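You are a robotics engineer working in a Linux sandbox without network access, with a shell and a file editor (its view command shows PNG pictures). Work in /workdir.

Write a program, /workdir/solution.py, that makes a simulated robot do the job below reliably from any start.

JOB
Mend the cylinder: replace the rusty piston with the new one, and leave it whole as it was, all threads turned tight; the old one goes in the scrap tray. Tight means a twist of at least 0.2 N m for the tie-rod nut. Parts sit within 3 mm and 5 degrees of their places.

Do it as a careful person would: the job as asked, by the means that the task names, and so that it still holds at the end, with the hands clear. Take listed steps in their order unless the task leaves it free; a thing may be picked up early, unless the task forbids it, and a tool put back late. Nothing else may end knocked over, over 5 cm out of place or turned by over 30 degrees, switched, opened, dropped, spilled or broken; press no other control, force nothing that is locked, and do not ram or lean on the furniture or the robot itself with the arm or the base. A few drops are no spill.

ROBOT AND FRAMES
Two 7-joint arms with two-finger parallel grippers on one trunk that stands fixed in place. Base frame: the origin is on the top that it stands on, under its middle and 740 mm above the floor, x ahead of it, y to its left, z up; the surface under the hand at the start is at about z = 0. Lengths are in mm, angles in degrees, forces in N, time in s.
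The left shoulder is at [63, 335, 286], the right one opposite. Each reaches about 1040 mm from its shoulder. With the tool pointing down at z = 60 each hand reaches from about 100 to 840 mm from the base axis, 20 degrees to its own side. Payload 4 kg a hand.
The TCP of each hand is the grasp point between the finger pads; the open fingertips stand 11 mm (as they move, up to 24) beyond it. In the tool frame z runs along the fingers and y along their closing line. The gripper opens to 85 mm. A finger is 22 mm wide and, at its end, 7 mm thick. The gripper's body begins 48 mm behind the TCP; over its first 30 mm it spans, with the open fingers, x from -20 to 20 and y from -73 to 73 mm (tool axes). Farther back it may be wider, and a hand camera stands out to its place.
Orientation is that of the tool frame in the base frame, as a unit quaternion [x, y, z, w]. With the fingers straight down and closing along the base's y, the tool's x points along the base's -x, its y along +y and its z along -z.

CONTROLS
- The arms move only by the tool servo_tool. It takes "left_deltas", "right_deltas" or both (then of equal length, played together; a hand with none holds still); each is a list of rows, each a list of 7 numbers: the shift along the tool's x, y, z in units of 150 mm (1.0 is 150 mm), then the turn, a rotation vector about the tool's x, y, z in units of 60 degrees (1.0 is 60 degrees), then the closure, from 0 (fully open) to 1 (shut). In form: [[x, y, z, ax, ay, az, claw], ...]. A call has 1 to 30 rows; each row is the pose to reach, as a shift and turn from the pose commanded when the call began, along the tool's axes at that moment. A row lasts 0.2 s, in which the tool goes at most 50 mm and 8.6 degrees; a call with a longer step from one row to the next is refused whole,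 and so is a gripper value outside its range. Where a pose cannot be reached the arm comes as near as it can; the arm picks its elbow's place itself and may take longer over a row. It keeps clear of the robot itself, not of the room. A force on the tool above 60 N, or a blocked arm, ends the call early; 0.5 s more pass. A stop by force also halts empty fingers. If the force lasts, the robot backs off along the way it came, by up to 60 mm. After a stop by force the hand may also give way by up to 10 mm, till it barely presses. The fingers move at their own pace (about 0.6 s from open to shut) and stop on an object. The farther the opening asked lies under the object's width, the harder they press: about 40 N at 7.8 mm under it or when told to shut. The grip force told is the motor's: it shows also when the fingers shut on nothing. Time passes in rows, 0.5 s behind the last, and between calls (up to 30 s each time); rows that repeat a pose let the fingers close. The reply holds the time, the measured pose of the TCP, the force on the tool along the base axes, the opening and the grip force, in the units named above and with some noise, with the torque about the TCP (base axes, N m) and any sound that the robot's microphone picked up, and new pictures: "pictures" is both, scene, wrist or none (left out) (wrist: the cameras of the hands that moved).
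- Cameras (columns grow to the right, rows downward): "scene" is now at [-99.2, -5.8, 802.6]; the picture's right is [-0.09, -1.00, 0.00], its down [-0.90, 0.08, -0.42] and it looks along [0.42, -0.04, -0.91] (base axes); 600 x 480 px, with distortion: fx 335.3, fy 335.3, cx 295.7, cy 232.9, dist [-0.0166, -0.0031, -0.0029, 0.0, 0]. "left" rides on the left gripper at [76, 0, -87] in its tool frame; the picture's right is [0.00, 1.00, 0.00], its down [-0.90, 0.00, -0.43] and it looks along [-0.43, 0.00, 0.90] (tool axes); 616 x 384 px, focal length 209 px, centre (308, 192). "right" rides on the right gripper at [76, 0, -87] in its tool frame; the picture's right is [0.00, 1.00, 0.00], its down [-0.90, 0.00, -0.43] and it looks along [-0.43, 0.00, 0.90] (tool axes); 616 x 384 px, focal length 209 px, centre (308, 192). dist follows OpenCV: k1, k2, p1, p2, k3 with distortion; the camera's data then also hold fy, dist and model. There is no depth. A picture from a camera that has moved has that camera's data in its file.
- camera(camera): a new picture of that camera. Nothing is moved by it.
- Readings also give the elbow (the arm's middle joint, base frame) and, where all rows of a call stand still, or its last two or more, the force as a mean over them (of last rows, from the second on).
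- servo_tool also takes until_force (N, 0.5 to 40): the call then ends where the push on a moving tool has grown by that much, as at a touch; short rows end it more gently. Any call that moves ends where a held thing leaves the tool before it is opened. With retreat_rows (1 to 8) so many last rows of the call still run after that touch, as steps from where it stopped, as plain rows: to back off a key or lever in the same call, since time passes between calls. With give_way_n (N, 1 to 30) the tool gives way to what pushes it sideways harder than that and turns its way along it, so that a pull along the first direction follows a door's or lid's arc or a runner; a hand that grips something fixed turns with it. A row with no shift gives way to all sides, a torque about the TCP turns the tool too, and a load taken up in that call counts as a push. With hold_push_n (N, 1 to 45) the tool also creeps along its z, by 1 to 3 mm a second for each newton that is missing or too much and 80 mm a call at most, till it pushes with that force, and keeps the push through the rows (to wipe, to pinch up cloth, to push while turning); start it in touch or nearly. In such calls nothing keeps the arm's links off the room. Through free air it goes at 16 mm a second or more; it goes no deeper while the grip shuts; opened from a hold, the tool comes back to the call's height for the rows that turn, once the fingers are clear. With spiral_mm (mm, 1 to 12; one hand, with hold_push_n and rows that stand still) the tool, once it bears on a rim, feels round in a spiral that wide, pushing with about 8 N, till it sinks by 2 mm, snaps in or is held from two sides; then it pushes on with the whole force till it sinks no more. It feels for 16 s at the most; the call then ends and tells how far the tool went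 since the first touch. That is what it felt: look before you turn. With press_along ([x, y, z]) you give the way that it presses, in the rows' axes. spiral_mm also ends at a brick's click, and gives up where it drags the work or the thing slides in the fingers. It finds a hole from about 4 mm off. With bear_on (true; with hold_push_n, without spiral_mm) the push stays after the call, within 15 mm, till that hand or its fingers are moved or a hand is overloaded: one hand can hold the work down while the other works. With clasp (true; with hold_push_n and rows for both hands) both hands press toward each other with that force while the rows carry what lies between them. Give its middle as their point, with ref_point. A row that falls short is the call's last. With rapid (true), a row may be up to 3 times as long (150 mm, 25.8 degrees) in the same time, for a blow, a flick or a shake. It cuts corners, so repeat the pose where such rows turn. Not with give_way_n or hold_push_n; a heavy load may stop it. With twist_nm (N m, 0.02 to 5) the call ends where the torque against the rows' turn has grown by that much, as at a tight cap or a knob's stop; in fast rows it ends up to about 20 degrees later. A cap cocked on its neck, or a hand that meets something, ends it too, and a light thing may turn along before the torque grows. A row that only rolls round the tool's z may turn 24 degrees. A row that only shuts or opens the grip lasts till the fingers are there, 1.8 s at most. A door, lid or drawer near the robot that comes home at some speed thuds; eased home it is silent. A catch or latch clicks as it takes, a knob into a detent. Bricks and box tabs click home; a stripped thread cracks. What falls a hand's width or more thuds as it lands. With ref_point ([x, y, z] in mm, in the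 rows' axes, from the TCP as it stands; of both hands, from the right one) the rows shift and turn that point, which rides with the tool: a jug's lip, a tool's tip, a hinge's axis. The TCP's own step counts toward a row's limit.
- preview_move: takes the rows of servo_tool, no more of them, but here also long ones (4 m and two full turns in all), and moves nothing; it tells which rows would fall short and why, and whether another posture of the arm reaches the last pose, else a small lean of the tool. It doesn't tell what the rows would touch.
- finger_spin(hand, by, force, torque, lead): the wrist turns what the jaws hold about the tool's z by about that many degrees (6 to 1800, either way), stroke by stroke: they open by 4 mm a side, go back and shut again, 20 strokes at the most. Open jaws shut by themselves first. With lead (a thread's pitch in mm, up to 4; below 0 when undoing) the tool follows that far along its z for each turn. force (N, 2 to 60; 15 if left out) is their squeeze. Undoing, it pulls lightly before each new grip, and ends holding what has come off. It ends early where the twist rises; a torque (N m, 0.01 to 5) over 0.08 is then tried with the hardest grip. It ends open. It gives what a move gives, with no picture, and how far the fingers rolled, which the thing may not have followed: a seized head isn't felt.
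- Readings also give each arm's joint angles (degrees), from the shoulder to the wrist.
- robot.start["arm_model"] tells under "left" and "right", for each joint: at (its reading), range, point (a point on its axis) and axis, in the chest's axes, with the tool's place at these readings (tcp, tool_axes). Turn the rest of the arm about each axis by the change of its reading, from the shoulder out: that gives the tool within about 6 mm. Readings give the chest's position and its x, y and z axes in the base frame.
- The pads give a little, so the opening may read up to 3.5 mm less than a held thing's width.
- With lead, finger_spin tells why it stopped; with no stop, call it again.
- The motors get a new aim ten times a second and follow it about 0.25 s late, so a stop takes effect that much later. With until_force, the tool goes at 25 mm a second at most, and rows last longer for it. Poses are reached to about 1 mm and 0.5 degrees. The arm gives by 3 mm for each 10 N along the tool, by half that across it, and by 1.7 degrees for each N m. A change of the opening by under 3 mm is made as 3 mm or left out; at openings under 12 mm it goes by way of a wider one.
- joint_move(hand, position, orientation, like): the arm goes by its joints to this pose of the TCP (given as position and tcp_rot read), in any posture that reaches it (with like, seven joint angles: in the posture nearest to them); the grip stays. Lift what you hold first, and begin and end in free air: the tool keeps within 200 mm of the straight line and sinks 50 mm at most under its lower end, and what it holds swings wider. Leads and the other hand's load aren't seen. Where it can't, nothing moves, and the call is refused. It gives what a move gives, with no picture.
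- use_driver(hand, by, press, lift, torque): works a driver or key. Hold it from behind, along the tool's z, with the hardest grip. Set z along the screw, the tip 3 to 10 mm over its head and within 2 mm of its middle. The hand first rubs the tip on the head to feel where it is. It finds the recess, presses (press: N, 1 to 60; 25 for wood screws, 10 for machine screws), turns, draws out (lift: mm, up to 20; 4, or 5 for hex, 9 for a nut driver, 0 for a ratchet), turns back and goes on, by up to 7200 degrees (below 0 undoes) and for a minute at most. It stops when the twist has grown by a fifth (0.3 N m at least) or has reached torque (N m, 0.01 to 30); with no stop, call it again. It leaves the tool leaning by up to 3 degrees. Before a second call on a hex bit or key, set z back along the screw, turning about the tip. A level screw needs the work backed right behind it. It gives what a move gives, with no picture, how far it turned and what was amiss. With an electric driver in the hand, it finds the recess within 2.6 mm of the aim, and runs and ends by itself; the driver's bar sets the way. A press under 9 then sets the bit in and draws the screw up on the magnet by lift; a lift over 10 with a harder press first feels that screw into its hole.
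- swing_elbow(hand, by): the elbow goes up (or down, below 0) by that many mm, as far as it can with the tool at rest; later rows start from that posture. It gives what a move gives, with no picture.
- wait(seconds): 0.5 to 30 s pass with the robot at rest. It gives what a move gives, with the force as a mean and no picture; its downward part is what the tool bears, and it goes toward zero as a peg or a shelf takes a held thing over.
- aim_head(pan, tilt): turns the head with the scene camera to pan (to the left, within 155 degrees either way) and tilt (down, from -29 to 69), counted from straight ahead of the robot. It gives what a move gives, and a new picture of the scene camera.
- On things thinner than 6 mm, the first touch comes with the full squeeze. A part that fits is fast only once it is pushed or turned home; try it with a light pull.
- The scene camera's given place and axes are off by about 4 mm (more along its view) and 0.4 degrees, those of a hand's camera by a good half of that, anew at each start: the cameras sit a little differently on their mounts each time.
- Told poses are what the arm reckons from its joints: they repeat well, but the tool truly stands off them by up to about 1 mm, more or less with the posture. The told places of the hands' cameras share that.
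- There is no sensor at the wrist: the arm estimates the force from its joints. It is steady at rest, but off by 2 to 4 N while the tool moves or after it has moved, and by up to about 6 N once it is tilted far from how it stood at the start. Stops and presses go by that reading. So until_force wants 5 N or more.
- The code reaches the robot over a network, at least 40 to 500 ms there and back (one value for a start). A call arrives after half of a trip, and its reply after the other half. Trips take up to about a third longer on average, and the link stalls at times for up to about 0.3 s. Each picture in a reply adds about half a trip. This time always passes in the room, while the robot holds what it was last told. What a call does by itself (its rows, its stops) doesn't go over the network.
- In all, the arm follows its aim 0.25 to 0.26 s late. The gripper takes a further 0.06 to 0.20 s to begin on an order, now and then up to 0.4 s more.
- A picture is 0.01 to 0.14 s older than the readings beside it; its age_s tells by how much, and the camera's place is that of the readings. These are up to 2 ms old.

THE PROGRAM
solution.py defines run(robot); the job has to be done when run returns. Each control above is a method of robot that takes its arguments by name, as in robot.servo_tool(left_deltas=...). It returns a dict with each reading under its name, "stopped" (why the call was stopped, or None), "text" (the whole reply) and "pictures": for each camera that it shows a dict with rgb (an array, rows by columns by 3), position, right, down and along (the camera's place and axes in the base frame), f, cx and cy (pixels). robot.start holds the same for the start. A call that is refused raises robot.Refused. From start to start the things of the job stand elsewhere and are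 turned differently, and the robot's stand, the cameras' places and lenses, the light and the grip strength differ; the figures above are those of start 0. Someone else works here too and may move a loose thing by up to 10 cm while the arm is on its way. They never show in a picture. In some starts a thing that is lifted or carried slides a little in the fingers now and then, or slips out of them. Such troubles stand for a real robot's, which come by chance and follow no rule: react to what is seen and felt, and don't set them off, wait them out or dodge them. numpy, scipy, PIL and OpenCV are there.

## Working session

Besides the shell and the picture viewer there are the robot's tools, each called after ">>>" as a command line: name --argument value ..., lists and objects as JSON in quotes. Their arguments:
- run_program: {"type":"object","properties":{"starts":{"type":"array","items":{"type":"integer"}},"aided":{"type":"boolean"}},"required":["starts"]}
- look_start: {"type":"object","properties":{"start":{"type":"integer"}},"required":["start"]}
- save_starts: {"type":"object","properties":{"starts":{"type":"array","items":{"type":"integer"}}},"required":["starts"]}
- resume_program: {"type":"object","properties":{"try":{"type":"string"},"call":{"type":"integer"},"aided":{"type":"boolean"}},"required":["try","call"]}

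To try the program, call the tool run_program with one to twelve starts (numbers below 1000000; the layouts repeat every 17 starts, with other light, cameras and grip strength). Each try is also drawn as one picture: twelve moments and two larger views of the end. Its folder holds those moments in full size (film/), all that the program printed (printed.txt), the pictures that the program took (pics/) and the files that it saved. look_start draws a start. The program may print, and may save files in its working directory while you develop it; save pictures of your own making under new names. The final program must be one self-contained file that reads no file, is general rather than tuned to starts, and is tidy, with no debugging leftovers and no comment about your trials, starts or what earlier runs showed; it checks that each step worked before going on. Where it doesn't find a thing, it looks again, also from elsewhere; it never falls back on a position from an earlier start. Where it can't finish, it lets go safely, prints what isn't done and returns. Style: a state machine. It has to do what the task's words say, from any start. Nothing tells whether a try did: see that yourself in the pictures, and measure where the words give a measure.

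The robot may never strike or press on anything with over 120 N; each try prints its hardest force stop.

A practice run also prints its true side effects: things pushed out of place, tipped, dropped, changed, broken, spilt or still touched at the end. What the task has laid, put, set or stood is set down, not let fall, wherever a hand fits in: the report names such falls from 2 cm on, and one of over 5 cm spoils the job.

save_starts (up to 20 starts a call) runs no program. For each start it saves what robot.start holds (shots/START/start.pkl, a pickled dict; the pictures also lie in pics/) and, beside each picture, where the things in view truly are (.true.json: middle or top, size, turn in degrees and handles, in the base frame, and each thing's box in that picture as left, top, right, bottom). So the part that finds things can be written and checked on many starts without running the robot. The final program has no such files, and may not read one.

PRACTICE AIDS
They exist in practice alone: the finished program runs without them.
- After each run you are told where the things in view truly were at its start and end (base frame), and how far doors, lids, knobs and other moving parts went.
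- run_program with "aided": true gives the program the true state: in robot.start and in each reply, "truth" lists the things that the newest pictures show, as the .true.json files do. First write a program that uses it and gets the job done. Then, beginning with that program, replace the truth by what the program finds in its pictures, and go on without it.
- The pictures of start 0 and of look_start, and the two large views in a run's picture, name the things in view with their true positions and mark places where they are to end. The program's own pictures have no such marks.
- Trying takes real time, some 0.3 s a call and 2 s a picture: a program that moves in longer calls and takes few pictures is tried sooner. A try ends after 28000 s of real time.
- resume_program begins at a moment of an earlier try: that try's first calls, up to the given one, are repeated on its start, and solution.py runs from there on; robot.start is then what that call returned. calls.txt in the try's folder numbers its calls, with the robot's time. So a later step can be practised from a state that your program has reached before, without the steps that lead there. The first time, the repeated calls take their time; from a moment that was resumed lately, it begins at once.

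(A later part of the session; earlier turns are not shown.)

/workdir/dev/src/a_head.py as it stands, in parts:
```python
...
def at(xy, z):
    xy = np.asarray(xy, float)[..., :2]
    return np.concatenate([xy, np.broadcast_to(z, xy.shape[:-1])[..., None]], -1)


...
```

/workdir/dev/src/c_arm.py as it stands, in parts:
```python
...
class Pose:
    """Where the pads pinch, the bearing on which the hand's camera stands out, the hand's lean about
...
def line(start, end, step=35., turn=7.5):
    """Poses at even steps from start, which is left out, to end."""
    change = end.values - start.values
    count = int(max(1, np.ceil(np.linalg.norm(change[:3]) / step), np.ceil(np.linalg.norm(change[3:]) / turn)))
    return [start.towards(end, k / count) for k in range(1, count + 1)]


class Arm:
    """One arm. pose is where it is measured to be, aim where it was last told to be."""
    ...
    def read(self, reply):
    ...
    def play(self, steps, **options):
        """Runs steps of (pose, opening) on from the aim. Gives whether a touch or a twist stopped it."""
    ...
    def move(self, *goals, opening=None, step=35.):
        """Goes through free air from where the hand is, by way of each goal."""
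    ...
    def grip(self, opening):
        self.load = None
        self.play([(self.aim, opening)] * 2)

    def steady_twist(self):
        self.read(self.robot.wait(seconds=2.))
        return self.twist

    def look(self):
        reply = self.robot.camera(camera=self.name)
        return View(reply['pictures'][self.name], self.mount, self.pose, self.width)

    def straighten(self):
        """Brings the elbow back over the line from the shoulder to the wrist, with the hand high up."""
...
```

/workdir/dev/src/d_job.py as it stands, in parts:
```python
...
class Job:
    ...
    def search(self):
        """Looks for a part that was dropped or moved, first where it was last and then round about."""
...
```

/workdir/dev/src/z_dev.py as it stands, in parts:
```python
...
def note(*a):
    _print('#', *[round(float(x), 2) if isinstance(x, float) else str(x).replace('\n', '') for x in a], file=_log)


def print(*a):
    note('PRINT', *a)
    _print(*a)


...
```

```bash
cd /workdir; grep -h "spin" runs/00*/printed.txt runs/010*/printed.txt | sed -E 's/ p \[.*Mz//; s/ q \[[^]]*\]//' | cut -c1-520 | head -12; echo; f=runs/015_start51/log.txt; grep -n -B9 '^# twist 0.34' $f | grep -v ' T ' | sed -E 's/ q( -?[0-9]+){7}//; s/servo l //' | cut -c1-170; grep -n -A7 'STATE FIT_NUT' $f | sed -n 31,42p | cut -c1-330; head -5 runs/015_start51/calls.txt; sed -n 383,388p runs/015_start51/calls.txt | cut -c1-150
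```

```text
t48.1 spin {'by': -360, 'force': 30, 'lead': -1.5} p [285.2 -79.9 129. ] err [0.2 0.1 1. ] [ -0.22   0.34 179.74] yaw -60.3 F [0.3, 0.2, 0.1] M [0.0, -0.07, 0.15] w 38.0 0.1 None fingers rolled: -360.0 | strokes: 3
t85.0 spin {'by': -360, 'force': 15, 'lead': -1.5} p [285.1 -79.9 130.4] err [0.1 0.1 2.4] [ -0.34  -0.22 179.9 ] yaw -60.1 F [-0.2, 0.4, 0.0] M [-0.1, -0.17, 0.12] w 38.0 0.0 None fingers rolled: -360.0 | strokes: 3
t121.9 spin {'by': -360, 'force': 15, 'lead': -1.5} p [285.  -80.1 132.3] err [ 0.  -0.1  4.3] [  -0.38    0.42 -179.33] yaw -59.3 F [-1.1, 0.0, 0.0] M [-0.05, -0.21, 0.13] w 38.0 0.2 None fingers rolled: -360.0 | strokes: 3
t159.1 spin {'by': -360, 'force': 15, 'lead': -1.5} p [285.4 -80.4 134.2] err [ 0.4 -0.4  6.2] [  -0.89   -0.11 -179.33] yaw -59.3 F [-1.1, 0.1, 0.6] M [-0.17, -0.22, 0.16] w 38.0 0.1 None fingers rolled: -360.0 | strokes: 3
t72.5 spin {'by': -1800, 'force': 30, 'lead': -1.25} p [285.2 -80.1 131.4] err [ 0.2 -0.1  3.4] [  0.15  -0.08 -60.27] yaw -30.3 F [-2.0, -0.1, -0.8] M [0.0, -0.36, 0.07] w 38.0 0.0 None fingers rolled: -840.0 | strokes: 5
t143.0 spin {'by': -1800, 'force': 30, 'lead': -1.25} p [285.1 -79.9 134.6] err [0.1 0.1 6.6] [ -0.36   0.4  -60.27] yaw -30.3 F [-1.3, -0.1, 0.2] M [0.07, -0.14, 0.11] w 38.0 0.0 None fingers rolled: -720.0 | strokes: 5
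t212.0 spin {'by': -1800, 'force': 30, 'lead': -1.25} p [285.5 -80.4 142.3] err [ 0.5 -0.4 14.3] [ -0.23  -0.06 -60.74] yaw -30.7 F [-0.8, 0.1, -1.4] M [-0.06, -0.2, 0.2] w 25.2 39.4 it has come off its thread and is still held fingers rolled: -720.0 | strokes: 5 | stopped: it has come off its thread and is still held
t226.5 spin {'by': 1800, 'force': 15, 'lead': 1.25, 'torque': 0.3} p [286.9 -77.8 154.7] err [ 1.9  2.2 20.4] [  0.03   0.48 146.79] yaw -3.2 F [-2.0, -0.6, 1.1] M [0.07, -0.41, 0.13] w 25.2 40.2 the wrist has no room to roll fingers rolled: 0.0 | strokes: 0 | stopped: the wrist has no room to roll
t104.2 spin {'by': 90, 'force': 15, 'lead': 1.25, 'torque': 0.3} p [285.2 -79.7 127.5] err [ 0.2  0.5 -0.3] [ -0.03   0.04 -18.96] yaw 19.2 F [-0.6, 0.2, 0.5] M [0.0, -0.16, 0.11] w 37.6 0.1 the twist at the wrist rose to the torque asked for fingers rolled: 18.0 | strokes: 2 | stopped: the twist at the wrist rose to the torque asked for

877-782 t1658.9  n=13 o=34 p 222.4 -81.8 115.5 h41.7 t-0.2 c0.2 F -0.4 -0.7 0.2 Mz 0.13 w 33.9 0.1  
878-783 t1660.0  n=2 o=15 p 222.5 -81.8 115.6 h41.7 t-0.2 c0.2 F -0.8 -1.0 -0.2 Mz 0.13 w 24.5 36.6  
879-784 t1663.6 twist_nm=0.3 n=11 o=15 p 223.0 -80.6 115.1 h-178.1 t0.2 c-0.1 F -1.2 3.7 1.3 Mz 0.29 w 25.2 39.5  
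880-785 t1666.6  n=9 o=34 p 222.6 -82.1 114.8 h-43.4 t-0.2 c-0.2 F 1.9 -2.7 1.3 Mz -0.09 w 33.9 0.0  
881-786 t1667.9  n=2 o=15 p 223.9 -81.2 114.9 h-43.2 t-0.2 c-0.1 F 3.0 -0.2 1.1 Mz 0.06 w 24.5 37.5  
882-787 t1669.1 twist_nm=0.5 n=15 o=15 p 223.4 -80.6 114.8 h-48.2 t-0.5 c0.2 F 2.4 -0.9 1.5 Mz 0.16 w 24.8 37.8 stopped in row 3 (left hand): the torque 
883-788 t1671.7 wait l seconds=2.0 p 223.4 -80.6 114.8 h-47.8 t-0.3 c0.1 F 2.2 -1.5 1.5 Mz 0.46 w 24.8 37.4  
884-789 t1672.8  n=2 o=34 p 223.2 -80.4 115.1 h-47.8 t-0.3 c0.1 F 1.1 -1.4 1.4 Mz 0.11 w 34.3 0.0  
885-790 t1675.4 wait l seconds=2.0 p 223.3 -80.4 115.1 h-47.8 t-0.3 c0.1 F 1.1 -1.5 1.5 Mz 0.12 w 34.3 0.1  
886:# twist 0.34 -4.89
827:# STATE FIT_NUT
828-739 preview l  n=4 o=45 ok
829-740 t1555.0 servo l  n=9 o=45 p 61.0 -172.3 117.9 h-129.6 t0.0 c-0.3 F 1.7 -1.8 0.6 Mz -0.05 w 45.5 0.1 q 77 38 -19 89 14 55 27  
830-741 camera camera=left
831-  T new 254,-110,80 y155.0 t0; head 246,-110,92 y-90.0 t0; nut 62,-171,14 y127.0 t0; nut 223,-142,108 y-72.0 t0; nut 285,-80,108 y-17.0 t0; nut 138,-114,11 y114.0 t74; rusty 214,155,54 y-72.0 t0; scrap tray 224,152,4 y-62.0 tNone; scrap tray 224,152,15 y-62.0 t0
832-742 t1556.1 servo l  n=2 o=45 p 62.3 -172.5 58.1 h-129.9 t0.3 c0.0 F -1.6 -0.8 -0.2 Mz 0.04 w 45.5 0.1 q 78 43 -18 92 17 46 26  
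833-743 camera camera=left
834-  T new 254,-110,80 y155.0 t0; head 246,-110,92 y-90.0 t0; nut 62,-171,14 y127.0 t0; nut 223,-142,108 y-72.0 t0; nut 285,-80,108 y-17.0 t0; nut 138,-114,11 y114.0 t74; rusty 214,155,54 y-72.0 t0; scrap tray 224,152,4 y-62.0 tNone; scrap tray 224,152,15 y-62.0 t0
--
888:# STATE FIT_NUT
889-792 preview l  n=5 o=45 ok
890-793 t1680.9 servo l  n=19 o=45 p 133.6 -122.7 117.2 h-160.7 t-0.2 c-0.2 F 0.5 -1.1 2.2 Mz 0.15 w 45.5 0.0 q 80 31 0 98 0 49 79  
1 6.2 s servo_tool
2 10.2 s joint_move
3 16.0 s servo_tool
4 19.4 s joint_move
5 20.5 s aim_head
383 784.0 s servo_tool
384 787.6 s servo_tool
385 790.3 s servo_tool
386 791.5 s servo_tool
387 794.4 s servo_tool
388 797.0 s wait
```

View /workdir/runs/015_start51/film.png

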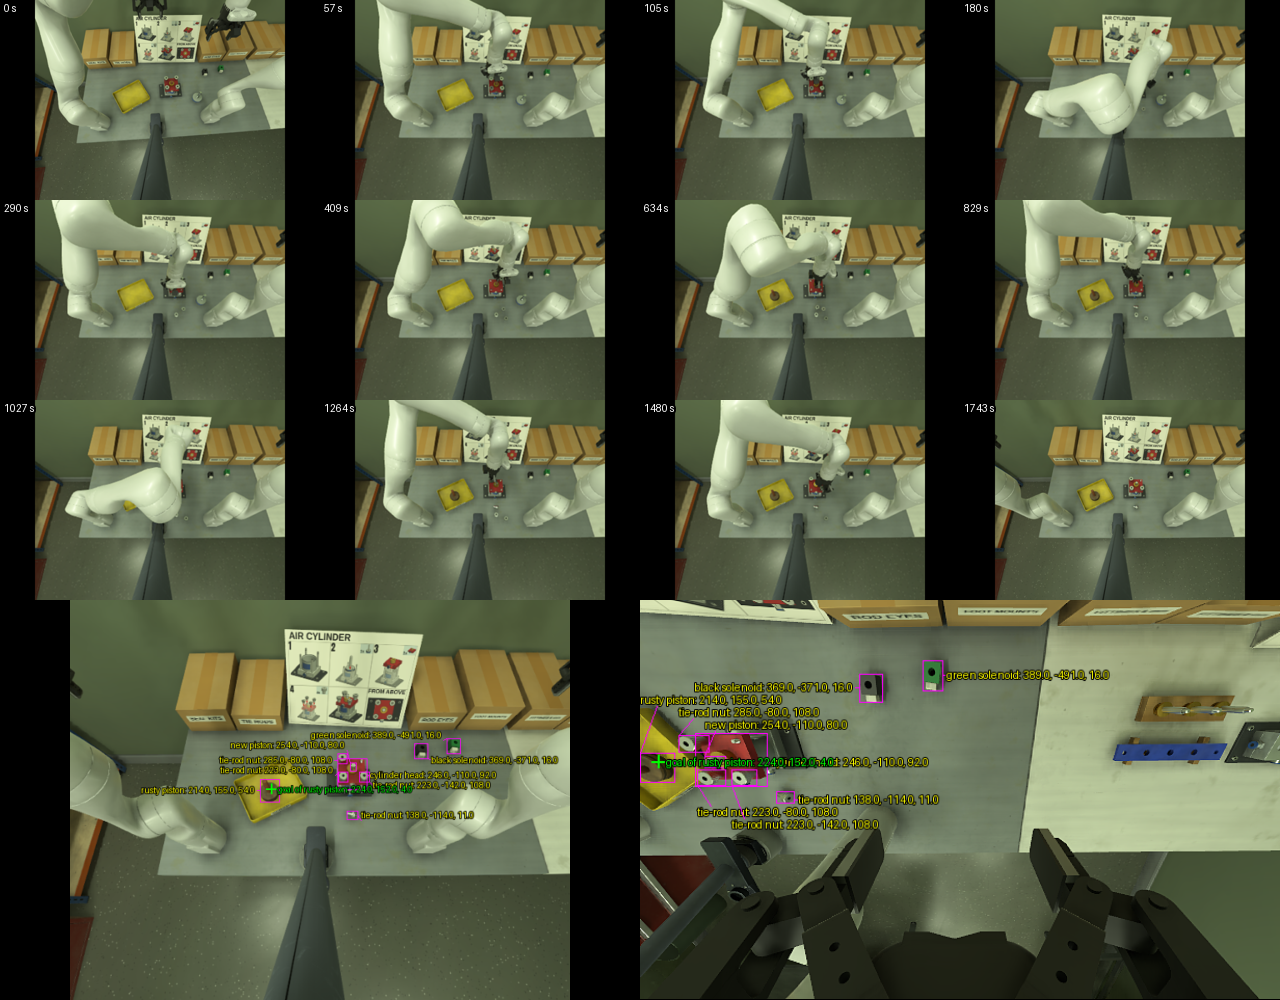

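```bash
cd /workdir; cat > dev/lg.sh <<'E'
#!/bin/bash
# lg.sh run from to [q] : log lines of calls from..to
awk -v a=$2 -v b=$3 '/^[0-9]/{n=$1} n>=a&&n<=b' $1/log.txt | sed -E 's/servo ([lr]) /\1/; s/stopped in row ([0-9]+) \((left|right) hand\): the (torque|force).*/STOP\1 \3/; s/until_force/uf/; s/twist_nm/tw/; s/; scrap tray.*//; s/ t0;/;/g; s/\.0\b//g; s/camera camera=/cam /' | if [ -z "$4" ]; then sed -E 's/ q( -?[0-9]+){7}//'; else cat; fi | cut -c1-${W:-230}
E
chmod +x dev/lg.sh; f=runs/015_start51/log.txt; grep -n "STATE REMOVE_NUT\|STATE REMOVE_HEAD" -A1 $f | grep -v STATE | cut -c1-40 | tr '\n' ' '; grep -n "t74" $f | head -1 | cut -c1-30; dev/lg.sh runs/015_start51 1 90 q | grep -v "^  T\|preview\|cam "| awk 'NR<16 || NR%3==0' | sed -E 's/ F .* q / q /'
```

```text
41-28 preview l  n=3 o=52 ok -- 89-75 preview l  n=12 o=34 ok -- 141-126 preview l  n=13 o=34 ok -- 187-171 preview l  n=12 o=34 ok -- 239-222 preview l  n=4 o=52 ok 365:  T new 254,-111,80 y155.0
1 t6.2 r n=27 o=85 p 279.3 -540.2 390.4 h-0.3 t0.2 c0.1 q 29 -7 64 91 7 91 35  
2 t10.2 joint r  p 278.9 -540.5 390.6 h-0.3 t0.1 c0.1 q -34 -1 9 90 0 91 43  
3 t16 l n=26 o=85 p 280.5 539.4 389.8 h0.1 t0.3 c-0.2 q 15 -5 55 91 3 91 39  
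4 t19.4 joint l  p 280.3 539.2 389.6 h-0 t0.2 c-0.2 q -32 -1 11 90 0 91 43  
5 t20.5 aim_h l pan=0 tilt=69 p 280.3 539.2 389.7 h-0 t0.3 c-0.2 q -32 -1 11 90 0 91 43  
# STATE MEASURE
9 t27.8 l n=29 o=50 p 246.1 -111.2 320.3 h-67.2 t0.2 c0.1 q 49 26 -30 71 12 85 -10  
11 t30.2 joint l  p 246.1 -111.5 320.2 h-67.2 t-0.1 c0.1 q 65 23 -2 72 1 84 0  
13 t31.8 l n=5 o=50 p 254.1 -112.4 240.2 h-66.6 t0.3 c-0.1 q 65 25 -1 82 0 70 0  
16 t35.7 l n=16 o=50 p 254.4 -112 169.7 h173.9 t-0 c0 q 47 33 -29 89 17 61 104  
19 t38.6 l n=11 o=50 p 253.8 -112 170.4 h-106.1 t-0.2 c-0.1 q 59 30 -10 89 5 60 34  
22 t41.5 l n=11 o=50 p 255.4 -111.8 169.6 h-26.2 t0.1 c-0.1 q 72 30 10 90 -5 59 -34  
25 t44.4 l n=11 o=50 p 253.7 -112.9 170.2 h53.6 t-0.1 c-0.2 q 86 31 30 91 -17 61 -104  
# calibrated [ 0.49  0.32 -1.32 -0.03 -0.   -0.11] [ 254.53 -111.72] 0.38 0.16 -179.62
27 t51.1 l n=16 o=50 p 254.7 -111.2 190.5 h-66.2 t-0.1 c0.2 q 66 28 1 88 0 63 0  
33 t56 l n=1 o=34 p 285.8 -80.4 146.3 h-171.2 t-0.1 c-0.1 q 45 32 -23 94 15 56 96  
36 t60.1 l n=2 o=15 p 285.5 -80.6 115.1 h-171.2 t-0.1 c0 q 46 35 -23 96 16 51 95  
39 t69.5 l n=2 o=15 p 285.7 -80.4 116 h-171.4 t-0 c0 q 24 52 -67 95 51 69 66  
42 t78.8 l n=2 o=15 p 285.3 -80.6 116.5 h-171.4 t0.1 c0.2 q 24 50 -64 95 49 66 68  
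45 t87.9 l n=2 o=15 p 285.9 -80.4 117.6 h-171.3 t0.1 c0.2 q 24 51 -66 95 50 68 67  
48 t97 l n=2 o=15 p 285.4 -80.4 118.3 h-171.4 t0.2 c0.2 q 24 51 -66 95 50 68 67  
51 t106.2 l n=2 o=15 p 285.3 -80.3 119.5 h-171.2 t0.1 c0.1 q 24 51 -66 95 50 68 67  
54 t115.1 l n=2 o=15 p 285.1 -80.2 120 h-171.4 t0 c0.1 q 24 51 -67 95 50 68 67  
57 t123.8 l n=2 o=15 p 285.4 -80.1 121.2 h-171.5 t0.1 c-0.1 q 21 64 -85 95 64 83 57  
60 t132.3 l n=2 o=15 p 285.2 -80.2 121.6 h-171.4 t-0.1 c0 q 21 64 -85 95 64 83 57  
63 t141.2 l n=13 o=34 p 285.3 -80.4 122.2 h-171.9 t-0.1 c-0.1 q 21 64 -85 95 64 83 58  
66 t147.5 luf=7 n=6 o=15 p 285 -80.7 130.6 h47.9 t-0 c-0.1 q 103 51 76 98 -52 74 -62  
69 t154.6 l n=23 o=15 p 122.7 -161 169 h-122.5 t-0.1 c0.1 q 106 35 38 88 -23 64 59  
72 t160.8 luf=7 n=13 o=15 p 121.9 -160.8 21.2 h-122.4 t-0.1 c0.1 q 101 47 30 96 -31 44 66 STOP10 force
# STATE REMOVE_NUT
79 t168.1 l n=1 o=34 p 223.1 -143.2 146.9 h178.9 t0 c-0.1 q 84 34 22 88 -14 59 122  
82 t170.3 l n=1 o=34 p 224.6 -142.2 146.7 h179 t0 c-0.1 q 84 34 21 88 -14 59 122  
85 t172.7 l n=1 o=34 p 223.5 -142.7 146.8 h179.3 t-0 c0.2 q 84 34 21 89 -14 59 122  
88 t180.4 l n=11 o=15 p 223.5 -142.7 115.8 h39 t-0 c-0.1 q 106 49 63 92 -46 68 -71  
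```

```bash
cd /workdir; dev/lg.sh runs/015_start51 213 300 | grep -v preview | sed -E 's/ Mz [-0-9.]+//' | awk '!/n=1 o/ || NR%4==0'
```

```text
213 t503.3 luf=7 n=6 o=15 p 285.7 -142.1 130.3 h45.5 t0.1 c-0.2 F -2 -1.7 -0.4 w 25.2 37  
214 t504.3 luf=20 n=2 o=15 p 285.9 -142.9 137.3 h45.5 t0.1 c-0.2 F 0 -1.7 -1.1 w 25.2 36.6  
215 t505.2 l n=2 o=15 p 285.8 -142.7 168.2 h45.5 t0.1 c-0.2 F -1.2 -1.8 -2.1 w 25.2 37  
216 t511.4 l n=28 o=15 p 135 -124 169.7 h-160.7 t-0.2 c-0.1 F 0 -2.9 -0.7 w 24.5 35.3  
217 t513.1 l n=6 o=15 p 134.8 -123.3 66.3 h-160.5 t-0.1 c-0.1 F 0.4 0.9 -0.7 w 24.5 35  
218 t515.1 luf=9 n=7 o=15 p 134.2 -123.3 35.2 h-160.5 t-0.2 c-0.2 F -0.6 0.1 0 w 24.5 35.3  
219 t517.7 luf=7 n=13 o=15 p 134.5 -122.8 21 h-160.5 t-0.1 c-0.1 F 0.3 -1.5 2.5 w 24.5 35.3 STOP10 force
220 t518.9 l n=2 o=35 p 134.5 -122.8 20.9 h-160.5 t-0.1 c-0.1 F 0.3 -1.9 2.1 w 35.7 0.2  
221 t519.8 l n=2 o=35 p 134.4 -123 53.3 h-160.5 t-0.1 c-0.1 F 0.4 -1 -0.3 w 35.7 0.1  
# STATE REMOVE_HEAD
224 t523.9 l n=17 o=45 p 254.5 -112.4 133.8 h-89.7 t-0.1 c-0.2 F 0.7 -1.2 1.2 w 45.5 0.1  
225 t524.7 l n=1 o=45 p 254.4 -112.2 134.2 h-89.8 t-0 c-0.2 F 0.7 -1.6 0.8 w 45.5 0.1  
229 t527.7 l n=1 o=45 p 254 -111.9 135.2 h-89.7 t-0 c-0.2 F -1.4 -1.5 -0.4 w 45.5 0  
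233 t531.7 luf=9 n=6 o=45 p 253.9 -112 105.1 h-89.7 t-0 c-0.2 F 0.9 -1 0.8 w 45.5 0.1  
234 t533 l n=2 o=22 p 254.2 -111.9 105 h-89.6 t0 c0.3 F -0.5 -1.1 0.5 w 31.8 39.5  
235 t536 luf=20 n=12 o=22 p 253.8 -111.5 165.5 h-89.6 t0 c0.3 F -0.7 -2.2 -4.1 w 31.8 40  
237 t538.5 l n=6 o=22 p 374.2 8.9 179.7 h-45.6 t0.1 c-0.2 F 1.3 0.2 -3.5 w 31.8 39.6  
238 t540.2 l n=6 o=22 p 374 7.7 75.7 h-45.8 t0 c-0.1 F 1.3 -2.3 -2.8 w 31.8 39.4  
239 t542.2 luf=9 n=7 o=22 p 374.7 8.4 45.4 h-45.8 t0 c-0.1 F 1.6 -0.3 -2.7 w 31.8 39.3  
240 t544.7 luf=7 n=13 o=22 p 374.6 8.4 31 h-45.6 t0 c-0.1 F 0.1 -0.8 -2.1 w 31.8 39 STOP10 force
241 t545.9 l n=2 o=42 p 374.7 8.3 31.1 h-45.8 t-0.1 c-0.2 F -0.1 -1.1 0.8 w 42.3 0  
242 t547 l n=2 o=42 p 374.4 7.7 61.2 h-45.8 t0 c-0.1 F -1.5 -1.3 1.3 w 42.3 0.1  
# STATE SCRAP_PISTON
245 t550.3 l n=13 o=36 p 255.5 -112.1 154.4 h-65.9 t-0.2 c0.1 F -0.8 0 0.2 w 36.4 0  
246 t551 l n=1 o=36 p 254.3 -111.9 154.7 h-66.3 t-0.2 c0.1 F -0.2 -0.1 -0.2 w 36.4 0  
247 t554 luf=9 n=12 o=36 p 254.5 -112 97.1 h-66.3 t-0.2 c0.1 F 1.1 -2.4 0.1 w 36.4 0.1  
248 t555.3 l n=2 o=6 p 254.6 -111.8 96.9 h-66.3 t-0.2 c0.1 F 0.4 -2 0.4 w 16.1 44.2  
249 t559.1 luf=20 n=16 o=6 p 254.2 -112.3 175.2 h-66.3 t-0.2 c0.1 F -0.2 -2.3 -4.6 w 16.1 43.6  
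250 t560 l n=2 o=6 p 254.9 -111.4 215 h-66.3 t-0.2 c0.1 F 1.6 -1.6 -3 w 16.1 43.9  
251 t562.4 l n=9 o=6 p 216.1 154.3 213.8 h-48.2 t0.6 c-0.1 F -0.2 -2.2 -2.7 w 16.1 44.2  
252 cam left
  T new 184,-280,50 y142; head 368,4,18 y-46; nut 62,-171,14 y127; nut 86,-112,14 y-176; nut 122,-160,14 y135; nut 134,-122,14 y94; rusty 215,155,196 y-72 t1
# tray depth 56.64
254 t564.8 l n=5 o=6 p 216 155.1 115.5 h-48.2 t-0.3 c-0.1 F -0.7 -3 -2.8 w 16.1 44.3  
255 t566.8 luf=9 n=7 o=6 p 215.9 154.7 85.1 h-48.3 t-0.3 c-0.1 F 1.2 0.6 -2.6 w 16.1 44.1  
256 t569.1 luf=7 n=13 o=6 p 215.4 155.1 71.2 h-48.3 t-0.3 c-0.1 F 0.2 -1.9 -2.7 w 16.1 44 STOP9 force
257 t570.2 l n=2 o=26 p 215.7 155 71.1 h-48.3 t-0.3 c-0.1 F 0.3 -2.7 1 w 25.9 0  
258 t571.4 l n=3 o=26 p 215.4 155.2 128.8 h-48.3 t-0.2 c-0.2 F -1.5 -1 1.1 w 25.9 0  
# STATE FIT_PISTON
261 t576.1 l n=20 o=36 p 182.2 -277.9 187.7 h-78.5 t-0.2 c-0.3 F -0.6 -0.8 1 w 36 0.1  
262 cam left
  T new 184,-280,50 y142; head 368,4,18 y-46; nut 62,-171,14 y127; nut 86,-112,14 y-176; nut 122,-160,14 y135; nut 134,-122,14 y94; rusty 214,155,54 y-72 t0
263 t577.1 l n=2 o=36 p 184.1 -280.5 130.2 h-79 t0.1 c0.1 F 1.1 -2.5 0.9 w 36 0  
264 cam left
  T new 184,-280,50 y142; head 368,4,18 y-46; nut 62,-171,14 y127; nut 86,-112,14 y-176; nut 122,-160,14 y135; nut 134,-122,14 y94; rusty 214,155,54 y-72 t0
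267 t579.5 l n=1 o=36 p 184.9 -280 124.7 h-78.6 t-0.4 c-0 F -0.1 0.6 0.1 w 36 0  
271 t584.9 luf=9 n=12 o=36 p 184.1 -279.7 66.6 h-78.7 t-0.3 c-0.1 F 1.4 -1.3 1.9 w 36 0.1  
272 t586.2 l n=2 o=6 p 184.2 -279.9 66.8 h-78.6 t-0.2 c0.4 F 2.8 -1.5 1.3 w 16.1 39  
273 cam left
  T new 184,-280,50 y142; head 368,4,18 y-46; nut 62,-171,14 y127; nut 86,-112,14 y-176; nut 122,-160,14 y135; nut 134,-122,14 y94; rusty 214,155,54 y-72 t0
# hold [[ 0.6  -0.13]]
274 t587.5 luf=20 n=3 o=6 p 183.7 -280.8 81.8 h-78.7 t-0.2 c0.4 F -0.2 -1.9 -3.4 w 16.1 38  
275 t589.4 l n=7 o=6 p 184.2 -280.2 215.4 h-78.6 t-0.3 c0.5 F -1.2 -1.3 -3.9 w 16.1 39.1  
276 t591.4 l n=6 o=6 p 254.4 -111.8 212.7 h-66.4 t-0 c-0.4 F -0.2 -0.2 -4.4 w 16.1 38.2  
277 cam left
  T new 254,-112,196 y154 t1; head 368,4,18 y-46; nut 62,-171,14 y127; nut 86,-112,14 y-176; nut 122,-160,14 y135; nut 134,-122,14 y94; rusty 214,155,54 y-72 t0
# hold now [[ 0.79 -0.54]]
278 t592.5 l n=2 o=6 p 254.4 -112.5 174.3 h-66.4 t0.1 c-0.5 F 0.8 -2 -4.8 w 16.1 38  
279 t593.2 l n=1 o=6 p 254.4 -112.2 175.4 h-66.4 t0.3 c0 F 0.6 -1.6 -3.2 w 16.1 38.7  
283 t602 luf=7 n=30 o=6 p 254.5 -111.4 116.6 h-66.1 t0.1 c0.1 F 0 0.2 -2 w 16.1 38.3  
284 t605.2 luf=7 n=13 o=6 p 254.2 -111.8 96.8 h-66.1 t-0 c0 F 2.4 -0.3 -2.3 w 16.1 38.7 STOP13 force
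285 t606.4 l n=2 o=26 p 254.3 -111.9 96.8 h-66.1 t-0 c0 F 2.2 -0.7 0.7 w 25.9 0.1  
286 t607.5 l n=3 o=26 p 254.3 -111.4 155.3 h-66.1 t0.1 c0.1 F -0.2 -0.6 -0.4 w 25.9 0  
# STATE FIT_HEAD
289 t610.4 l n=11 o=52 p 375 8.3 125 h-45.9 t-0.1 c-0.4 F 1.3 0.5 0.2 w 52.1 0.1  
290 cam left
  T new 254,-111,80 y155; head 368,4,18 y-46; nut 62,-171,14 y127; nut 86,-112,14 y-176; nut 122,-160,14 y135; nut 134,-122,14 y94; rusty 214,155,54 y-72 t0
291 t611.8 l n=2 o=52 p 374.6 8.1 65.9 h-45.4 t0.1 c0.3 F 0.1 -1.3 0.2 w 52.1 0  
292 cam left
  T new 254,-111,80 y155; head 368,4,18 y-46; nut 62,-171,14 y127; nut 86,-112,14 y-176; nut 122,-160,14 y135; nut 134,-122,14 y94; rusty 214,155,54 y-72 t0
294 t613.6 l n=1 o=52 p 373.8 8.8 60.6 h-46 t-0.3 c0 F 0.7 -2.7 1.3 w 52.1 0.1  
295 t615.3 luf=9 n=6 o=52 p 373.8 8.8 30.9 h-45.9 t-0.3 c0 F 0 -2 1.7 w 52.1 0  
296 t616.7 l n=2 o=22 p 374.1 8.5 32.1 h-45.9 t0.2 c-0.4 F -0.2 -3 2.3 w 31.8 40.7  
297 cam left
  T new 254,-111,80 y155; head 368,4,18 y-46; nut 62,-171,14 y127; nut 86,-112,14 y-176; nut 122,-160,14 y135; nut 134,-122,14 y94; rusty 214,155,54 y-72 t0
# hold [[ 0.23 -0.07] [ 0.21 -0.47]]
298 t618 luf=20 n=3 o=22 p 372.9 8.9 46.6 h-46.1 t0.3 c-0 F 0.6 -1.2 -4.1 w 31.8 41.3  
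299 t619.9 l n=7 o=22 p 373.8 8.8 180.7 h-46.1 t0.3 c0.1 F 2.4 -4.1 -5.1 w 31.8 40.8  
300 t621.6 l n=6 o=22 p 254.5 -112.4 178.6 h-89.5 t0.1 c-0.2 F 0.3 -0.1 -4 w 31.8 40.6  
```

```bash
cd /workdir; dev/lg.sh runs/015_start51 312 325 | grep -v preview | sed -E 's/ Mz [-0-9.]+//; s/T new.*y-90; //' | grep -v "n=1 o"; grep "^  T" runs/015_start51/log.txt | grep -n "t74" | head -1 | cut -c1-20;  grep -n "t74" runs/015_start51/log.txt | head -1 | cut -c1-10; sed -n 364p runs/015_start51/log.txt
cat > dev/exp.sh <<'E'
#!/bin/bash
# exp.sh file : solution = library + dev tail + experiment(robot) from file
cd /workdir/dev/src; cat a_head.py b_see.py c_arm.py d_job.py z_dev.py > /workdir/solution.py
cat >> /workdir/solution.py <<'F'

def _run(robot):
    if 'arm_model' not in robot.start:
        robot.start = dict(robot.start, arm_model={'left': {'point': [[60., 330.]]}, 'right': {'point': [[60., -330.]]}})
    experiment(robot)
F
cat $1 >> /workdir/solution.py; python3 -m py_compile /workdir/solution.py; rm -rf /workdir/__pycache__
E
chmod +x dev/exp.sh; cat > /tmp/e1.py <<'E'
def experiment(robot):
    a = Arm(robot, 'left'); a.opening = 34
    P = np.array([285.3, -80.5, 115.3])
    a.look()
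    def go(h, turn, o, **k):
        return a.play([(p, o) for p in line(a.aim, Pose(P, h), turn=turn)], **k)
    a.aim = Pose(P, 49.)
    a.grip(15)
    go(-110, 14, 15)
    a.look()
    for h in np.arange(-114, -172, -4.):
        go(h, 4, 15); a.read(robot.wait(seconds=.6))
    a.look()
    a.grip(34); a.steady_twist()
    go(-20, 14, 34); a.grip(15); a.steady_twist()
    for h in np.arange(-23, -113, -3.):
        go(h, 4, 15); a.read(robot.wait(seconds=.6))
    a.look()
    a.grip(34); a.steady_twist()
    go(-60, 14, 34)
    for tq in (.3, .5):
        a.read(robot.finger_spin(hand='left', by=60, force=40, torque=tq, lead=1.25)); a.aim = a.pose; a.look()
    a.grip(50); a.opening = 50
    a.move(Pose(at(P, 330), -60.)); a.straighten(); a.move(Pose(at(P, 170), -60.)); P[2] = 170
    for turn in (22.5, 17, 14, 11):
        note('rate', turn)
        for k in range(2):
            go(49, turn, 50); go(-171, turn, 50)
        go(-60, 8, 50); a.move(Pose(at(P, 330), -60.)); a.straighten(); a.move(Pose(at(P, 170), -60.))
E
dev/exp.sh /tmp/e1.py
```

```text
312 t637.2 l n=2 o=42 p 254.9 -112.1 106.3 h-89.6 t-0 c-0.2 F 1 -1.1 1.2 w 42.3 0  
313 t638.1 l n=2 o=42 p 254.6 -112.2 135.5 h-89.7 t0.1 c-0.2 F -1.3 -2.8 1 w 42.3 0.2  
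314 t639.1 l n=2 o=42 p 254.4 -112 170.2 h-89.6 t0.1 c-0.2 F -0.3 -2.1 -0.4 w 42.3 0.1  
315 cam left
  nut 62,-171,14 y127; nut 86,-112,14 y-176; nut 122,-160,14 y135; nut 134,-122,14 y94; rusty 214,155,54 y-72 t0
# head seen (array([ 254.23, -111.69]), -179.549896510979)
# STATE FIT_NUT
317 t643.8 l n=19 o=45 p 122 -161 117.3 h157.4 t-0.1 c-0.1 F -0.4 -1.4 0.3 w 45.5 0  
318 cam left
  nut 62,-171,14 y127; nut 86,-112,14 y-176; nut 122,-160,14 y135; nut 134,-122,14 y94; rusty 214,155,54 y-72 t0
319 t644.9 l n=2 o=45 p 123.2 -160.5 58.7 h156.9 t-0.2 c-0 F 0.8 -0.8 -1 w 45.5 0.1  
320 cam left
  nut 62,-171,14 y127; nut 86,-112,14 y-176; nut 122,-160,14 y135; nut 134,-122,14 y94; rusty 214,155,54 y-72 t0
323 t648.7 luf=9 n=7 o=45 p 121.8 -159.9 20.8 h157.4 t0.3 c0.2 F 0.9 -1.8 1.4 w 45.5 0.1  
324 t650 l n=2 o=15 p 121.8 -159.8 20.6 h157.4 t-0.2 c-0 F 0 -1.7 1.4 w 24.8 39.8  
325 cam left
  nut 62,-171,14 y127; nut 86,-112,14 y-176; nut 122,-159,14 y135; nut 138,-114,11 y114 t74; rusty 214,155,54 y-72 t0
# hold [[-1.1   0.06]]
22:  T new 254,-111,
365:  T ne
325 camera camera=left
```

>>> resume_program --try "runs/015_start51" --call 382 --aided true

```text
start 51: the program ran to its end; ended at 1010 s after 144 calls; force stops 0; side effects: none; picture: runs/016_start51/film.png
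truly, at the start (base frame, mm): new piston middle [184.0, -280.0, 50.0], turned 142.0 degrees; cylinder head middle [247.0, -111.0, 92.0], turned -90.0 degrees; tie-rod nut middle [223.0, -80.0, 108.0], turned -90.0 degrees; tie-rod nut middle [223.0, -142.0, 108.0], turned -90.0 degrees; tie-rod nut middle [285.0, -80.0, 108.0], turned -90.0 degrees; tie-rod nut middle [285.0, -142.0, 108.0], turned -90.0 degrees; rusty piston middle [254.0, -111.0, 80.0], turned -90.0 degrees; scrap tray top [224.0, 152.0, 4.0], turned -62.0 degrees; cylinder leaflet middle [582.0, -111.0, 133.0], turned -93.0 degrees; black solenoid middle [369.0, -371.0, 16.0], turned -93.0 degrees; green solenoid middle [389.0, -491.0, 16.0], turned -99.0 degrees; stock carton middle [599.0, -428.0, 50.0], turned -89.0 degrees; stock carton middle [599.0, 206.0, 45.0], turned -91.0 degrees
truly, at the end (base frame, mm): new piston middle [254.0, -111.0, 80.0], turned 155.0 degrees; cylinder head middle [247.0, -111.0, 93.0], turned -90.0 degrees; tie-rod nut middle [62.0, -171.0, 14.0], turned 127.0 degrees; tie-rod nut middle [86.0, -112.0, 14.0], turned -176.0 degrees; tie-rod nut middle [285.0, -80.0, 108.0], turned -23.0 degrees; tie-rod nut middle [138.0, -114.0, 11.0], turned 114.0 degrees; rusty piston middle [214.0, 155.0, 54.0], turned -72.0 degrees; scrap tray top [224.0, 152.0, 4.0], turned -62.0 degrees; scrap tray middle [224.0, 152.0, 15.0], turned -62.0 degrees; cylinder leaflet middle [582.0, -111.0, 133.0], turned -93.0 degrees; black solenoid middle [369.0, -371.0, 16.0], turned -93.0 degrees; green solenoid middle [389.0, -491.0, 16.0], turned -99.0 degrees; stock carton middle [599.0, 206.0, 45.0], turned -91.0 degrees
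```

```bash
cd /workdir; python3 - <<'E'
import re
out=[]
for l in open('runs/016_start51/log.txt'):
    m=re.search(r' (wait|servo|finge) l .* h(-?[\d.]+) .* Mz (-?[\d.]+) w ([\d.]+) ([\d.]+) q ((?:-?\d+ ){7})(.*)',l)
    if l.startswith('  T'): print(' '.join(out)); out=[]; print('T', re.findall(r'nut 285[^;]*',l), re.findall(r'head[^;]*',l))
    elif l.startswith('#'): print(' '.join(out)); out=[]; print(l.strip())
    elif m and m[1]=='wait': out.append(f'{float(m[2]):.0f}:{m[3]}')
    elif m and m[1]=='finge': print(l[:40], m[2], m[7])
    elif m and ' o=50' in l and re.search(r'n=(1\d|2\d)',l): out.append('[%s h%s q3=%s q7=%s]'%(l.split()[1],m[2],m[6].split()[2],m[6].split()[6]))
print(' '.join(out))
E
```

```text
T ['nut 285,-80,109 y173.0 t0'] ['head 247,-112,92 y-90.0 t0']

T ['nut 285,-80,108 y14.0 t0'] ['head 247,-112,92 y-90.0 t0']
-114:0.13 -118:0.18 -122:0.01 -126:0.16 -130:0.06 -134:0.17 -138:0.33 -141:0.08 -145:0.17 -149:0.23 -153:0.21 -157:0.25 -162:0.19 -166:0.15 -170:-0.06
T ['nut 285,-80,108 y-12.0 t0'] ['head 247,-111,92 y-90.0 t1']
-170:0.0 -20:0.16 -22:0.14 -25:0.36 -28:0.3 -32:0.2 -34:0.26 -37:0.39 -40:0.26 -44:0.25 -46:0.3 -50:0.25 -52:0.38 -56:0.1 -59:0.13 -61:0.17 -64:0.44 -67:0.36 -70:0.27 -73:0.23 -77:0.05 -80:0.18 -83:0.21 -86:0.03 -88:0.09 -92:0.06 -94:0.01 -97:0.17 -100:0.24 -103:0.3 -106:0.26 -109:0.29
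T ['nut 285,-80,108 y-22.0 t0'] ['head 247,-111,93 y-90.0 t1']
105 t903.7 finge l by=60 force=40 torque -68.8 the twist at the wrist rose to the torqu fingers rolled: 1.0 | strokes: 2
-110:0.1
T ['nut 285,-80,108 y-22.0 t0'] ['head 247,-111,93 y-90.0 t1']
107 t911.3 finge l by=60 force=40 torque -128.5  fingers rolled: 60.0 | strokes: 1

T ['nut 285,-80,108 y-23.0 t0'] ['head 247,-111,93 y-90.0 t1']
[t915.3 h-60.0 q3=12 q7=3]
# rate 22.5
[t923.6 h-171.2 q3=-84 q7=62] [t927.0 h49.1 q3=83 q7=-64] [t930.4 h-170.8 q3=-83 q7=62] [t933.8 h-59.7 q3=-60 q7=-34]
# rate 17
[t946.3 h-171.2 q3=-62 q7=75] [t950.1 h49.2 q3=69 q7=-72] [t953.7 h-170.7 q3=-68 q7=71] [t957.0 h-59.9 q3=-40 q7=-22]
# rate 14
[t969.0 h-171.4 q3=-34 q7=92] [t972.9 h49.0 q3=27 q7=-96] [t976.9 h-171.2 q3=-33 q7=92] [t980.3 h-60.1 q3=-6 q7=-4]
# rate 11
[t987.1 h49.2 q3=26 q7=-96] [t991.7 h-170.9 q3=-26 q7=96] [t996.2 h49.3 q3=27 q7=-96] [t1001.5 h-171.1 q3=-26 q7=96] [t1005.6 h-60.3 q3=0 q7=0]
```

```bash
cd /workdir; python3 - <<'E'
import re,glob
for run in sorted(glob.glob('runs/015_*')):
    print(run); s=''; g=[]
    for l in open(run+'/log.txt'):
        if 'STATE' in l and s: print('  ',s); s=''
        if 'twist_nm=0.3' in l: s+='.' if 'stopped' not in l else '(%s)'%re.search(r'row (\d+)',l)[1]
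        if 'twist_nm=0.5' in l: s+='_' if 'stopped' not in l else '<%s>'%re.search(r'row (\d+)',l)[1]
        m=re.search(r' o=15 .* w 2[45][.\d]* ([\d.]+) q',l)
        if m: g.append(float(m[1]))
    import numpy as np; print('  grip',np.percentile(g,[5,50,95]))
E
dev/lg.sh runs/015_start54 236 246 | grep -v preview | head -20; grep -n "slid" -B3 runs/015_start54/log.txt | cut -c1-200
```

```text
runs/015_start51
   .....(8)_.(4)_.(11)<9>(3)_(3)<10>(5)_(3)<11>(3)_(3)<10>(3)<10>(3)_(3)_(3)_(3)_(3)_(3)<12>(3)<7>(3)_(3)_(3)<9>(3)_(3)<12>(3)_(3)<9>(3)_
   (3)_(3)<12>(3)_(3)_
   ........(11)<13>(3)<6>(3)<6>(3)<4>(3)<7>(3)_
   .........<3>
  grip [36.13 39.3  41.4 ]
runs/015_start53
   .....(6)_.......<7>(3)<12>(3)<9>(3)_(3)<11>(3)_(3)<13>(2)_
   ........(8)_(4)<8>
   .............(9)_......(14)_(3)<4>(3)_(3)<4>(4)<15>(3)<5>(4)<5>
  grip [37.7 40.6 43.1]
runs/015_start54
   ........(11)<5>(3)<7>(3)_(3)<7>(3)<7>(3)<8>(3)<8>(9)_(3)_(3)<9>(3)_(4)<10>(3)_(3)<8>(3)_(3)_(3)_(3)_(3)_(8)<9>(3)_
   (3)_(3)_(3)_(3)<9>(3)_(3)_(3)<10>(3)<10>(3)_(3)<10>(3)<10>(3)<10>(3)<10>(3)<10>(3)_(3)_(3)<9>(3)_(3)<9>(3)_(3)_(3)<10>(3)<10>
  grip [34.7 37.  38.6]
237 t551.7 r n=14 o=36 p 253.9 40.3 154.9 h62.5 t-0.4 c0.2 F 1.2 0.2 -0.6 Mz 0.07 w 36.3 0  
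238 t552.5 r n=1 o=36 p 254 40.2 155.1 h62.4 t0.3 c0.1 F 2.2 0.3 0.5 Mz 0.03 w 36.3 0  
239 t553.4 r n=1 o=36 p 254 39.4 154.9 h62.4 t0.3 c0.1 F 2.3 0.7 0.8 Mz 0 w 36.3 0.1  
240 t554.3 r n=1 o=36 p 253.4 39.9 155.5 h62.4 t-0.1 c-0.1 F 2.2 1.3 0.8 Mz -0.04 w 36.3 0.1  
241 t557.4 ruf=9 n=12 o=36 p 253.4 39.4 96.9 h62.4 t-0.2 c-0.1 F 0.1 0.6 1.1 Mz 0.04 w 36.3 0.1  
242 t558.9 r n=2 o=6 p 253.5 39.4 97.1 h62.4 t-0.2 c-0.1 F 0.7 0.8 1.3 Mz 0.04 w 15.8 41  
243 t562.7 ruf=20 n=16 o=6 p 253.4 39.4 175.6 h62.4 t-0.1 c-0.2 F 0.2 1.1 -5.7 Mz -0.06 w 15.8 41.2  
244 t563.8 r n=2 o=6 p 253.9 39.8 215.2 h62.4 t-0.2 c-0.1 F -0.2 2.5 -4.9 Mz -0.11 w 15.8 40.4  
245 t566.8 r n=9 o=6 p 268.4 328.8 215.1 h72.2 t0.1 c0.3 F 1.7 1.2 -2 Mz -0.06 w 15.8 41.2  
246 cam right
  T new 384,25,50 y-171; head 261,-149,18 y-139; nut 160,-70,14 y124; nut 202,176,14 y-111; nut 132,112,14 y-103; nut 338,160,14 y-159; rusty 268,329,198 y-80 t0
# tray depth 32.15
396-349 camera camera=right
397-  T new 254,40,80 y-156.0 t0; head 246,40,161 y-87.0 t0; nut 160,-70,14 y124.0 t0; nut 202,176,14 y-111.0 t0; nut 132,112,14 y-103.0 t0; nut 338,160,14 y-159.0 t0; rusty 279,380,54 y-79.0 t0; scra
398-# hold now [[4.08 3.38] [1.29 1.07]]
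399:# PRINT FIT_HEAD: the head has slid in the fingers
```

```bash
cd /workdir; dev/lg.sh runs/015_start54 334 400 | grep -v preview | sed -E 's/ Mz [-0-9.]+//; s/T new[^;]*; (head[^;]*);.*/T \1/' | grep -v "n=1 o"; ls runs/015_start54/pics | grep png | tr '\n' ' '
```

```text
334 t663.5 r n=2 o=26 p 253.8 40 96.7 h62.5 t0.1 c-0.1 F 2.5 1.1 -1 w 26.1 0.1  
335 t664.9 r n=3 o=26 p 253.7 40.2 155.2 h62.5 t0.1 c-0.1 F 3.2 0.5 -0.1 w 26.1 0.1  
# STATE FIT_HEAD
338 t668.4 r n=12 o=52 p 265.6 -153.2 126.3 h41 t-0.2 c-0.3 F -1.1 1 0.1 w 52.1 0.1  
339 cam right
  T head 261,-149,18 y-139
340 t670.1 r n=2 o=52 p 265.2 -153.1 66 h41.5 t0.1 c0.1 F 0.2 0.9 1.2 w 52.1 0.1  
341 cam right
  T head 261,-149,18 y-139
343 t673.3 ruf=9 n=6 o=52 p 264.7 -152.6 31.2 h41 t-0 c0.3 F 2.6 0.1 1.2 w 52.1 0.1  
344 t674.8 r n=2 o=22 p 264.5 -152.7 31.4 h41 t0 c0.1 F 1.6 0 1.5 w 32 37.7  
345 cam right
  T head 260,-148,18 y-139
# hold [[ 0.28  0.58] [-0.06  0.45]]
346 t676.4 ruf=20 n=3 o=22 p 265.7 -153.2 46.7 h41 t-0 c0.3 F 1.7 1.8 -3.5 w 32 38.7  
347 t678.5 r n=7 o=22 p 264.5 -152.7 180.2 h41 t0 c0.1 F 1.6 1.1 -4.9 w 32 37.8  
348 t680.5 r n=7 o=22 p 253.4 39.4 178.6 h90.4 t-0.2 c0 F 2.8 0.1 -3.7 w 32 38.3  
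349 cam right
  T head 246,40,161 y-87
# hold now [[4.08 3.38] [1.29 1.07]]
# PRINT FIT_HEAD: the head has slid in the fingers
# STATE FIT_HEAD
352 t684 r n=7 o=22 p 265.3 -153.1 179.5 h40.9 t-0.3 c-0.2 F 1.6 1.3 -5.3 w 32 38.5  
353 t685.9 r n=6 o=22 p 264.3 -152.3 76.3 h40.9 t-0.2 c-0.2 F 0.8 1 -3.2 w 32 37.8  
354 t688 ruf=9 n=7 o=22 p 264.7 -152.6 45.8 h40.9 t-0.2 c-0.2 F 1.5 0.3 -3.2 w 32 37.7  
355 t690 ruf=7 n=13 o=22 p 265.2 -152.9 35.3 h40.9 t-0.2 c-0.2 F -0.1 0.1 -2.8 w 32 37.9 STOP7 force
356 t691.3 r n=2 o=42 p 265.3 -152.6 35.3 h40.9 t-0.2 c-0.2 F -0.1 0 0.8 w 42.2 0.1  
357 t692.4 r n=2 o=42 p 264.4 -152.8 61.8 h40.9 t-0.1 c-0.2 F 2.9 2.5 1 w 42.2 0.1  
358 t693.9 r n=2 o=51 p 264.5 -152.7 61.6 h40.9 t-0.1 c-0.2 F 2.8 2.4 0.9 w 51.5 0.1  
359 t695.8 r n=6 o=51 p 264.2 -152.2 169.7 h40.9 t0 c-0.3 F 1.5 1 -0.2 w 51.5 0  
# STATE FIT_HEAD
362 t697.6 r n=4 o=52 p 265.7 -152.9 126.5 h40.9 t-0.2 c0.3 F 1.4 0.6 0.8 w 51.5 0  
363 cam right
  T head 261,-147,18 y-136
364 t699.1 r n=2 o=52 p 265.7 -151.8 65.4 h43.7 t-0 c-0.1 F 2.3 1.3 0.7 w 51.5 0  
365 cam right
  T head 210,-184,18 y-135
# PRINT FIT_HEAD: the head is not where it was
# STATE SEARCH
366 t701 r n=2 o=60 p 265.7 -151.9 65.8 h43.8 t0.1 c-0.1 F 2.3 0.8 0.5 w 60.4 0  
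367 t702.9 r n=6 o=60 p 264.2 -151.6 169.6 h43.9 t0.3 c-0.2 F 2.4 1.4 0 w 60.4 0  
# STATE SEARCH
369 t704.5 r n=4 o=50 p 265.3 -151.7 220.3 h40.7 t-0.1 c0 F 1.6 0.9 -2.2 w 50.5 0  
370 cam right
  T head 186,-200,18 y-135
# STATE FIT_HEAD
373 t707.4 r n=6 o=52 p 191.1 -204 125.6 h45.5 t-12.3 c0.1 F 1.3 -0.3 -0.4 w 50.5 0  
374 cam right
  T head 186,-200,18 y-135
375 t708.9 r n=2 o=52 p 191.3 -204.1 66.9 h44.9 t-11.9 c-0 F 3.5 -0.1 -0.5 w 50.5 0  
376 cam right
  T head 186,-200,18 y-135
378 t712.1 ruf=9 n=6 o=52 p 190.6 -203.6 31.2 h45.4 t-12.1 c0.2 F 1.4 0.5 -0.8 w 50.5 0.1  
379 t713.6 r n=2 o=22 p 190.6 -203.5 32.4 h45.4 t-11.9 c-0.1 F 2.6 -0.6 3.5 w 32 36.8  
380 cam right
  T head 185,-199,18 y-134
# hold [[1.45 1.07] [0.5  0.22]]
381 t715.2 ruf=20 n=3 o=22 p 191 -203.2 46.7 h45.4 t-11.9 c0.1 F 0.5 1.9 -3.9 w 32 36.4  
382 t717.3 r n=7 o=22 p 189.9 -203.9 179.6 h45.4 t-11.9 c0 F 1.8 0.3 -4.6 w 32 36.4  
383 t719.8 r n=8 o=22 p 253.9 40.1 179.2 h90 t-11.9 c0.2 F 3.4 0.7 -4.3 w 32 36.5  
384 cam right
  T head 247,39,165 y-89
# hold now [[1.45 1.78] [0.43 0.64]]
391 t730.2 ruf=7 n=30 o=22 p 253.7 39.8 131.2 h90.3 t-11.8 c-0.1 F 2.3 -0.9 -3.1 w 32 36.7 stopped in row 21 (right hand): the forc 
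392 t737.1 ruf=10 n=30 o=22 p 253.6 39.6 106.5 h90 t-11.9 c-0.1 F 2.4 0.4 -3.1 w 32 37.1 stopped in row 30 (right hand): the forc 
393 t738.4 r n=2 o=42 p 252.7 39.8 106.8 h90 t-11.9 c-0.1 F 1.8 1.3 -0.4 w 42.2 0  
394 t739.5 r n=2 o=42 p 252.9 39.9 135.3 h90 t-11.8 c-0.1 F 3 1 -1.4 w 42.2 0  
395 t740.7 r n=2 o=42 p 253.1 40.3 170.1 h90 t-11.9 c-0.1 F 2.2 0 -1.2 w 42.2 0  
396 cam right
  T head 247,39,92 y-89
# head seen None
# STATE FIT_NUT
398 t743.8 r n=8 o=45 p 131.9 110.4 117.6 h120.9 t-0.2 c0.1 F 2.9 1.6 0.8 w 45.5 0  
399 cam right
  T head 247,39,92 y-89
400 t745.3 r n=2 o=45 p 130.8 113.6 58.4 h120.3 t0.1 c0.1 F 2.1 1.1 -0.3 w 45.5 0  
000_left.png 000_right.png 000_scene.png 007_scene.png 008_left.png 009_right.png 013_right.png 018_right.png 021_right.png 025_right.png 028_right.png 032_right.png 290_right.png 297_right.png 299_right.png 306_right.png 329_right.png 331_right.png 339_right.png 343_right.png 354_right.png 356_right.png 367_right.png 371_right.png 386_right.png 388_right.png 392_right.png 396_right.png 411_right.png 413_right.png 418_right.png 422_right.png 424_right.png 428_right.png 432_right.png 445_right.png 448_right.png 450_right.png 455_right.png 459_right.png 
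```

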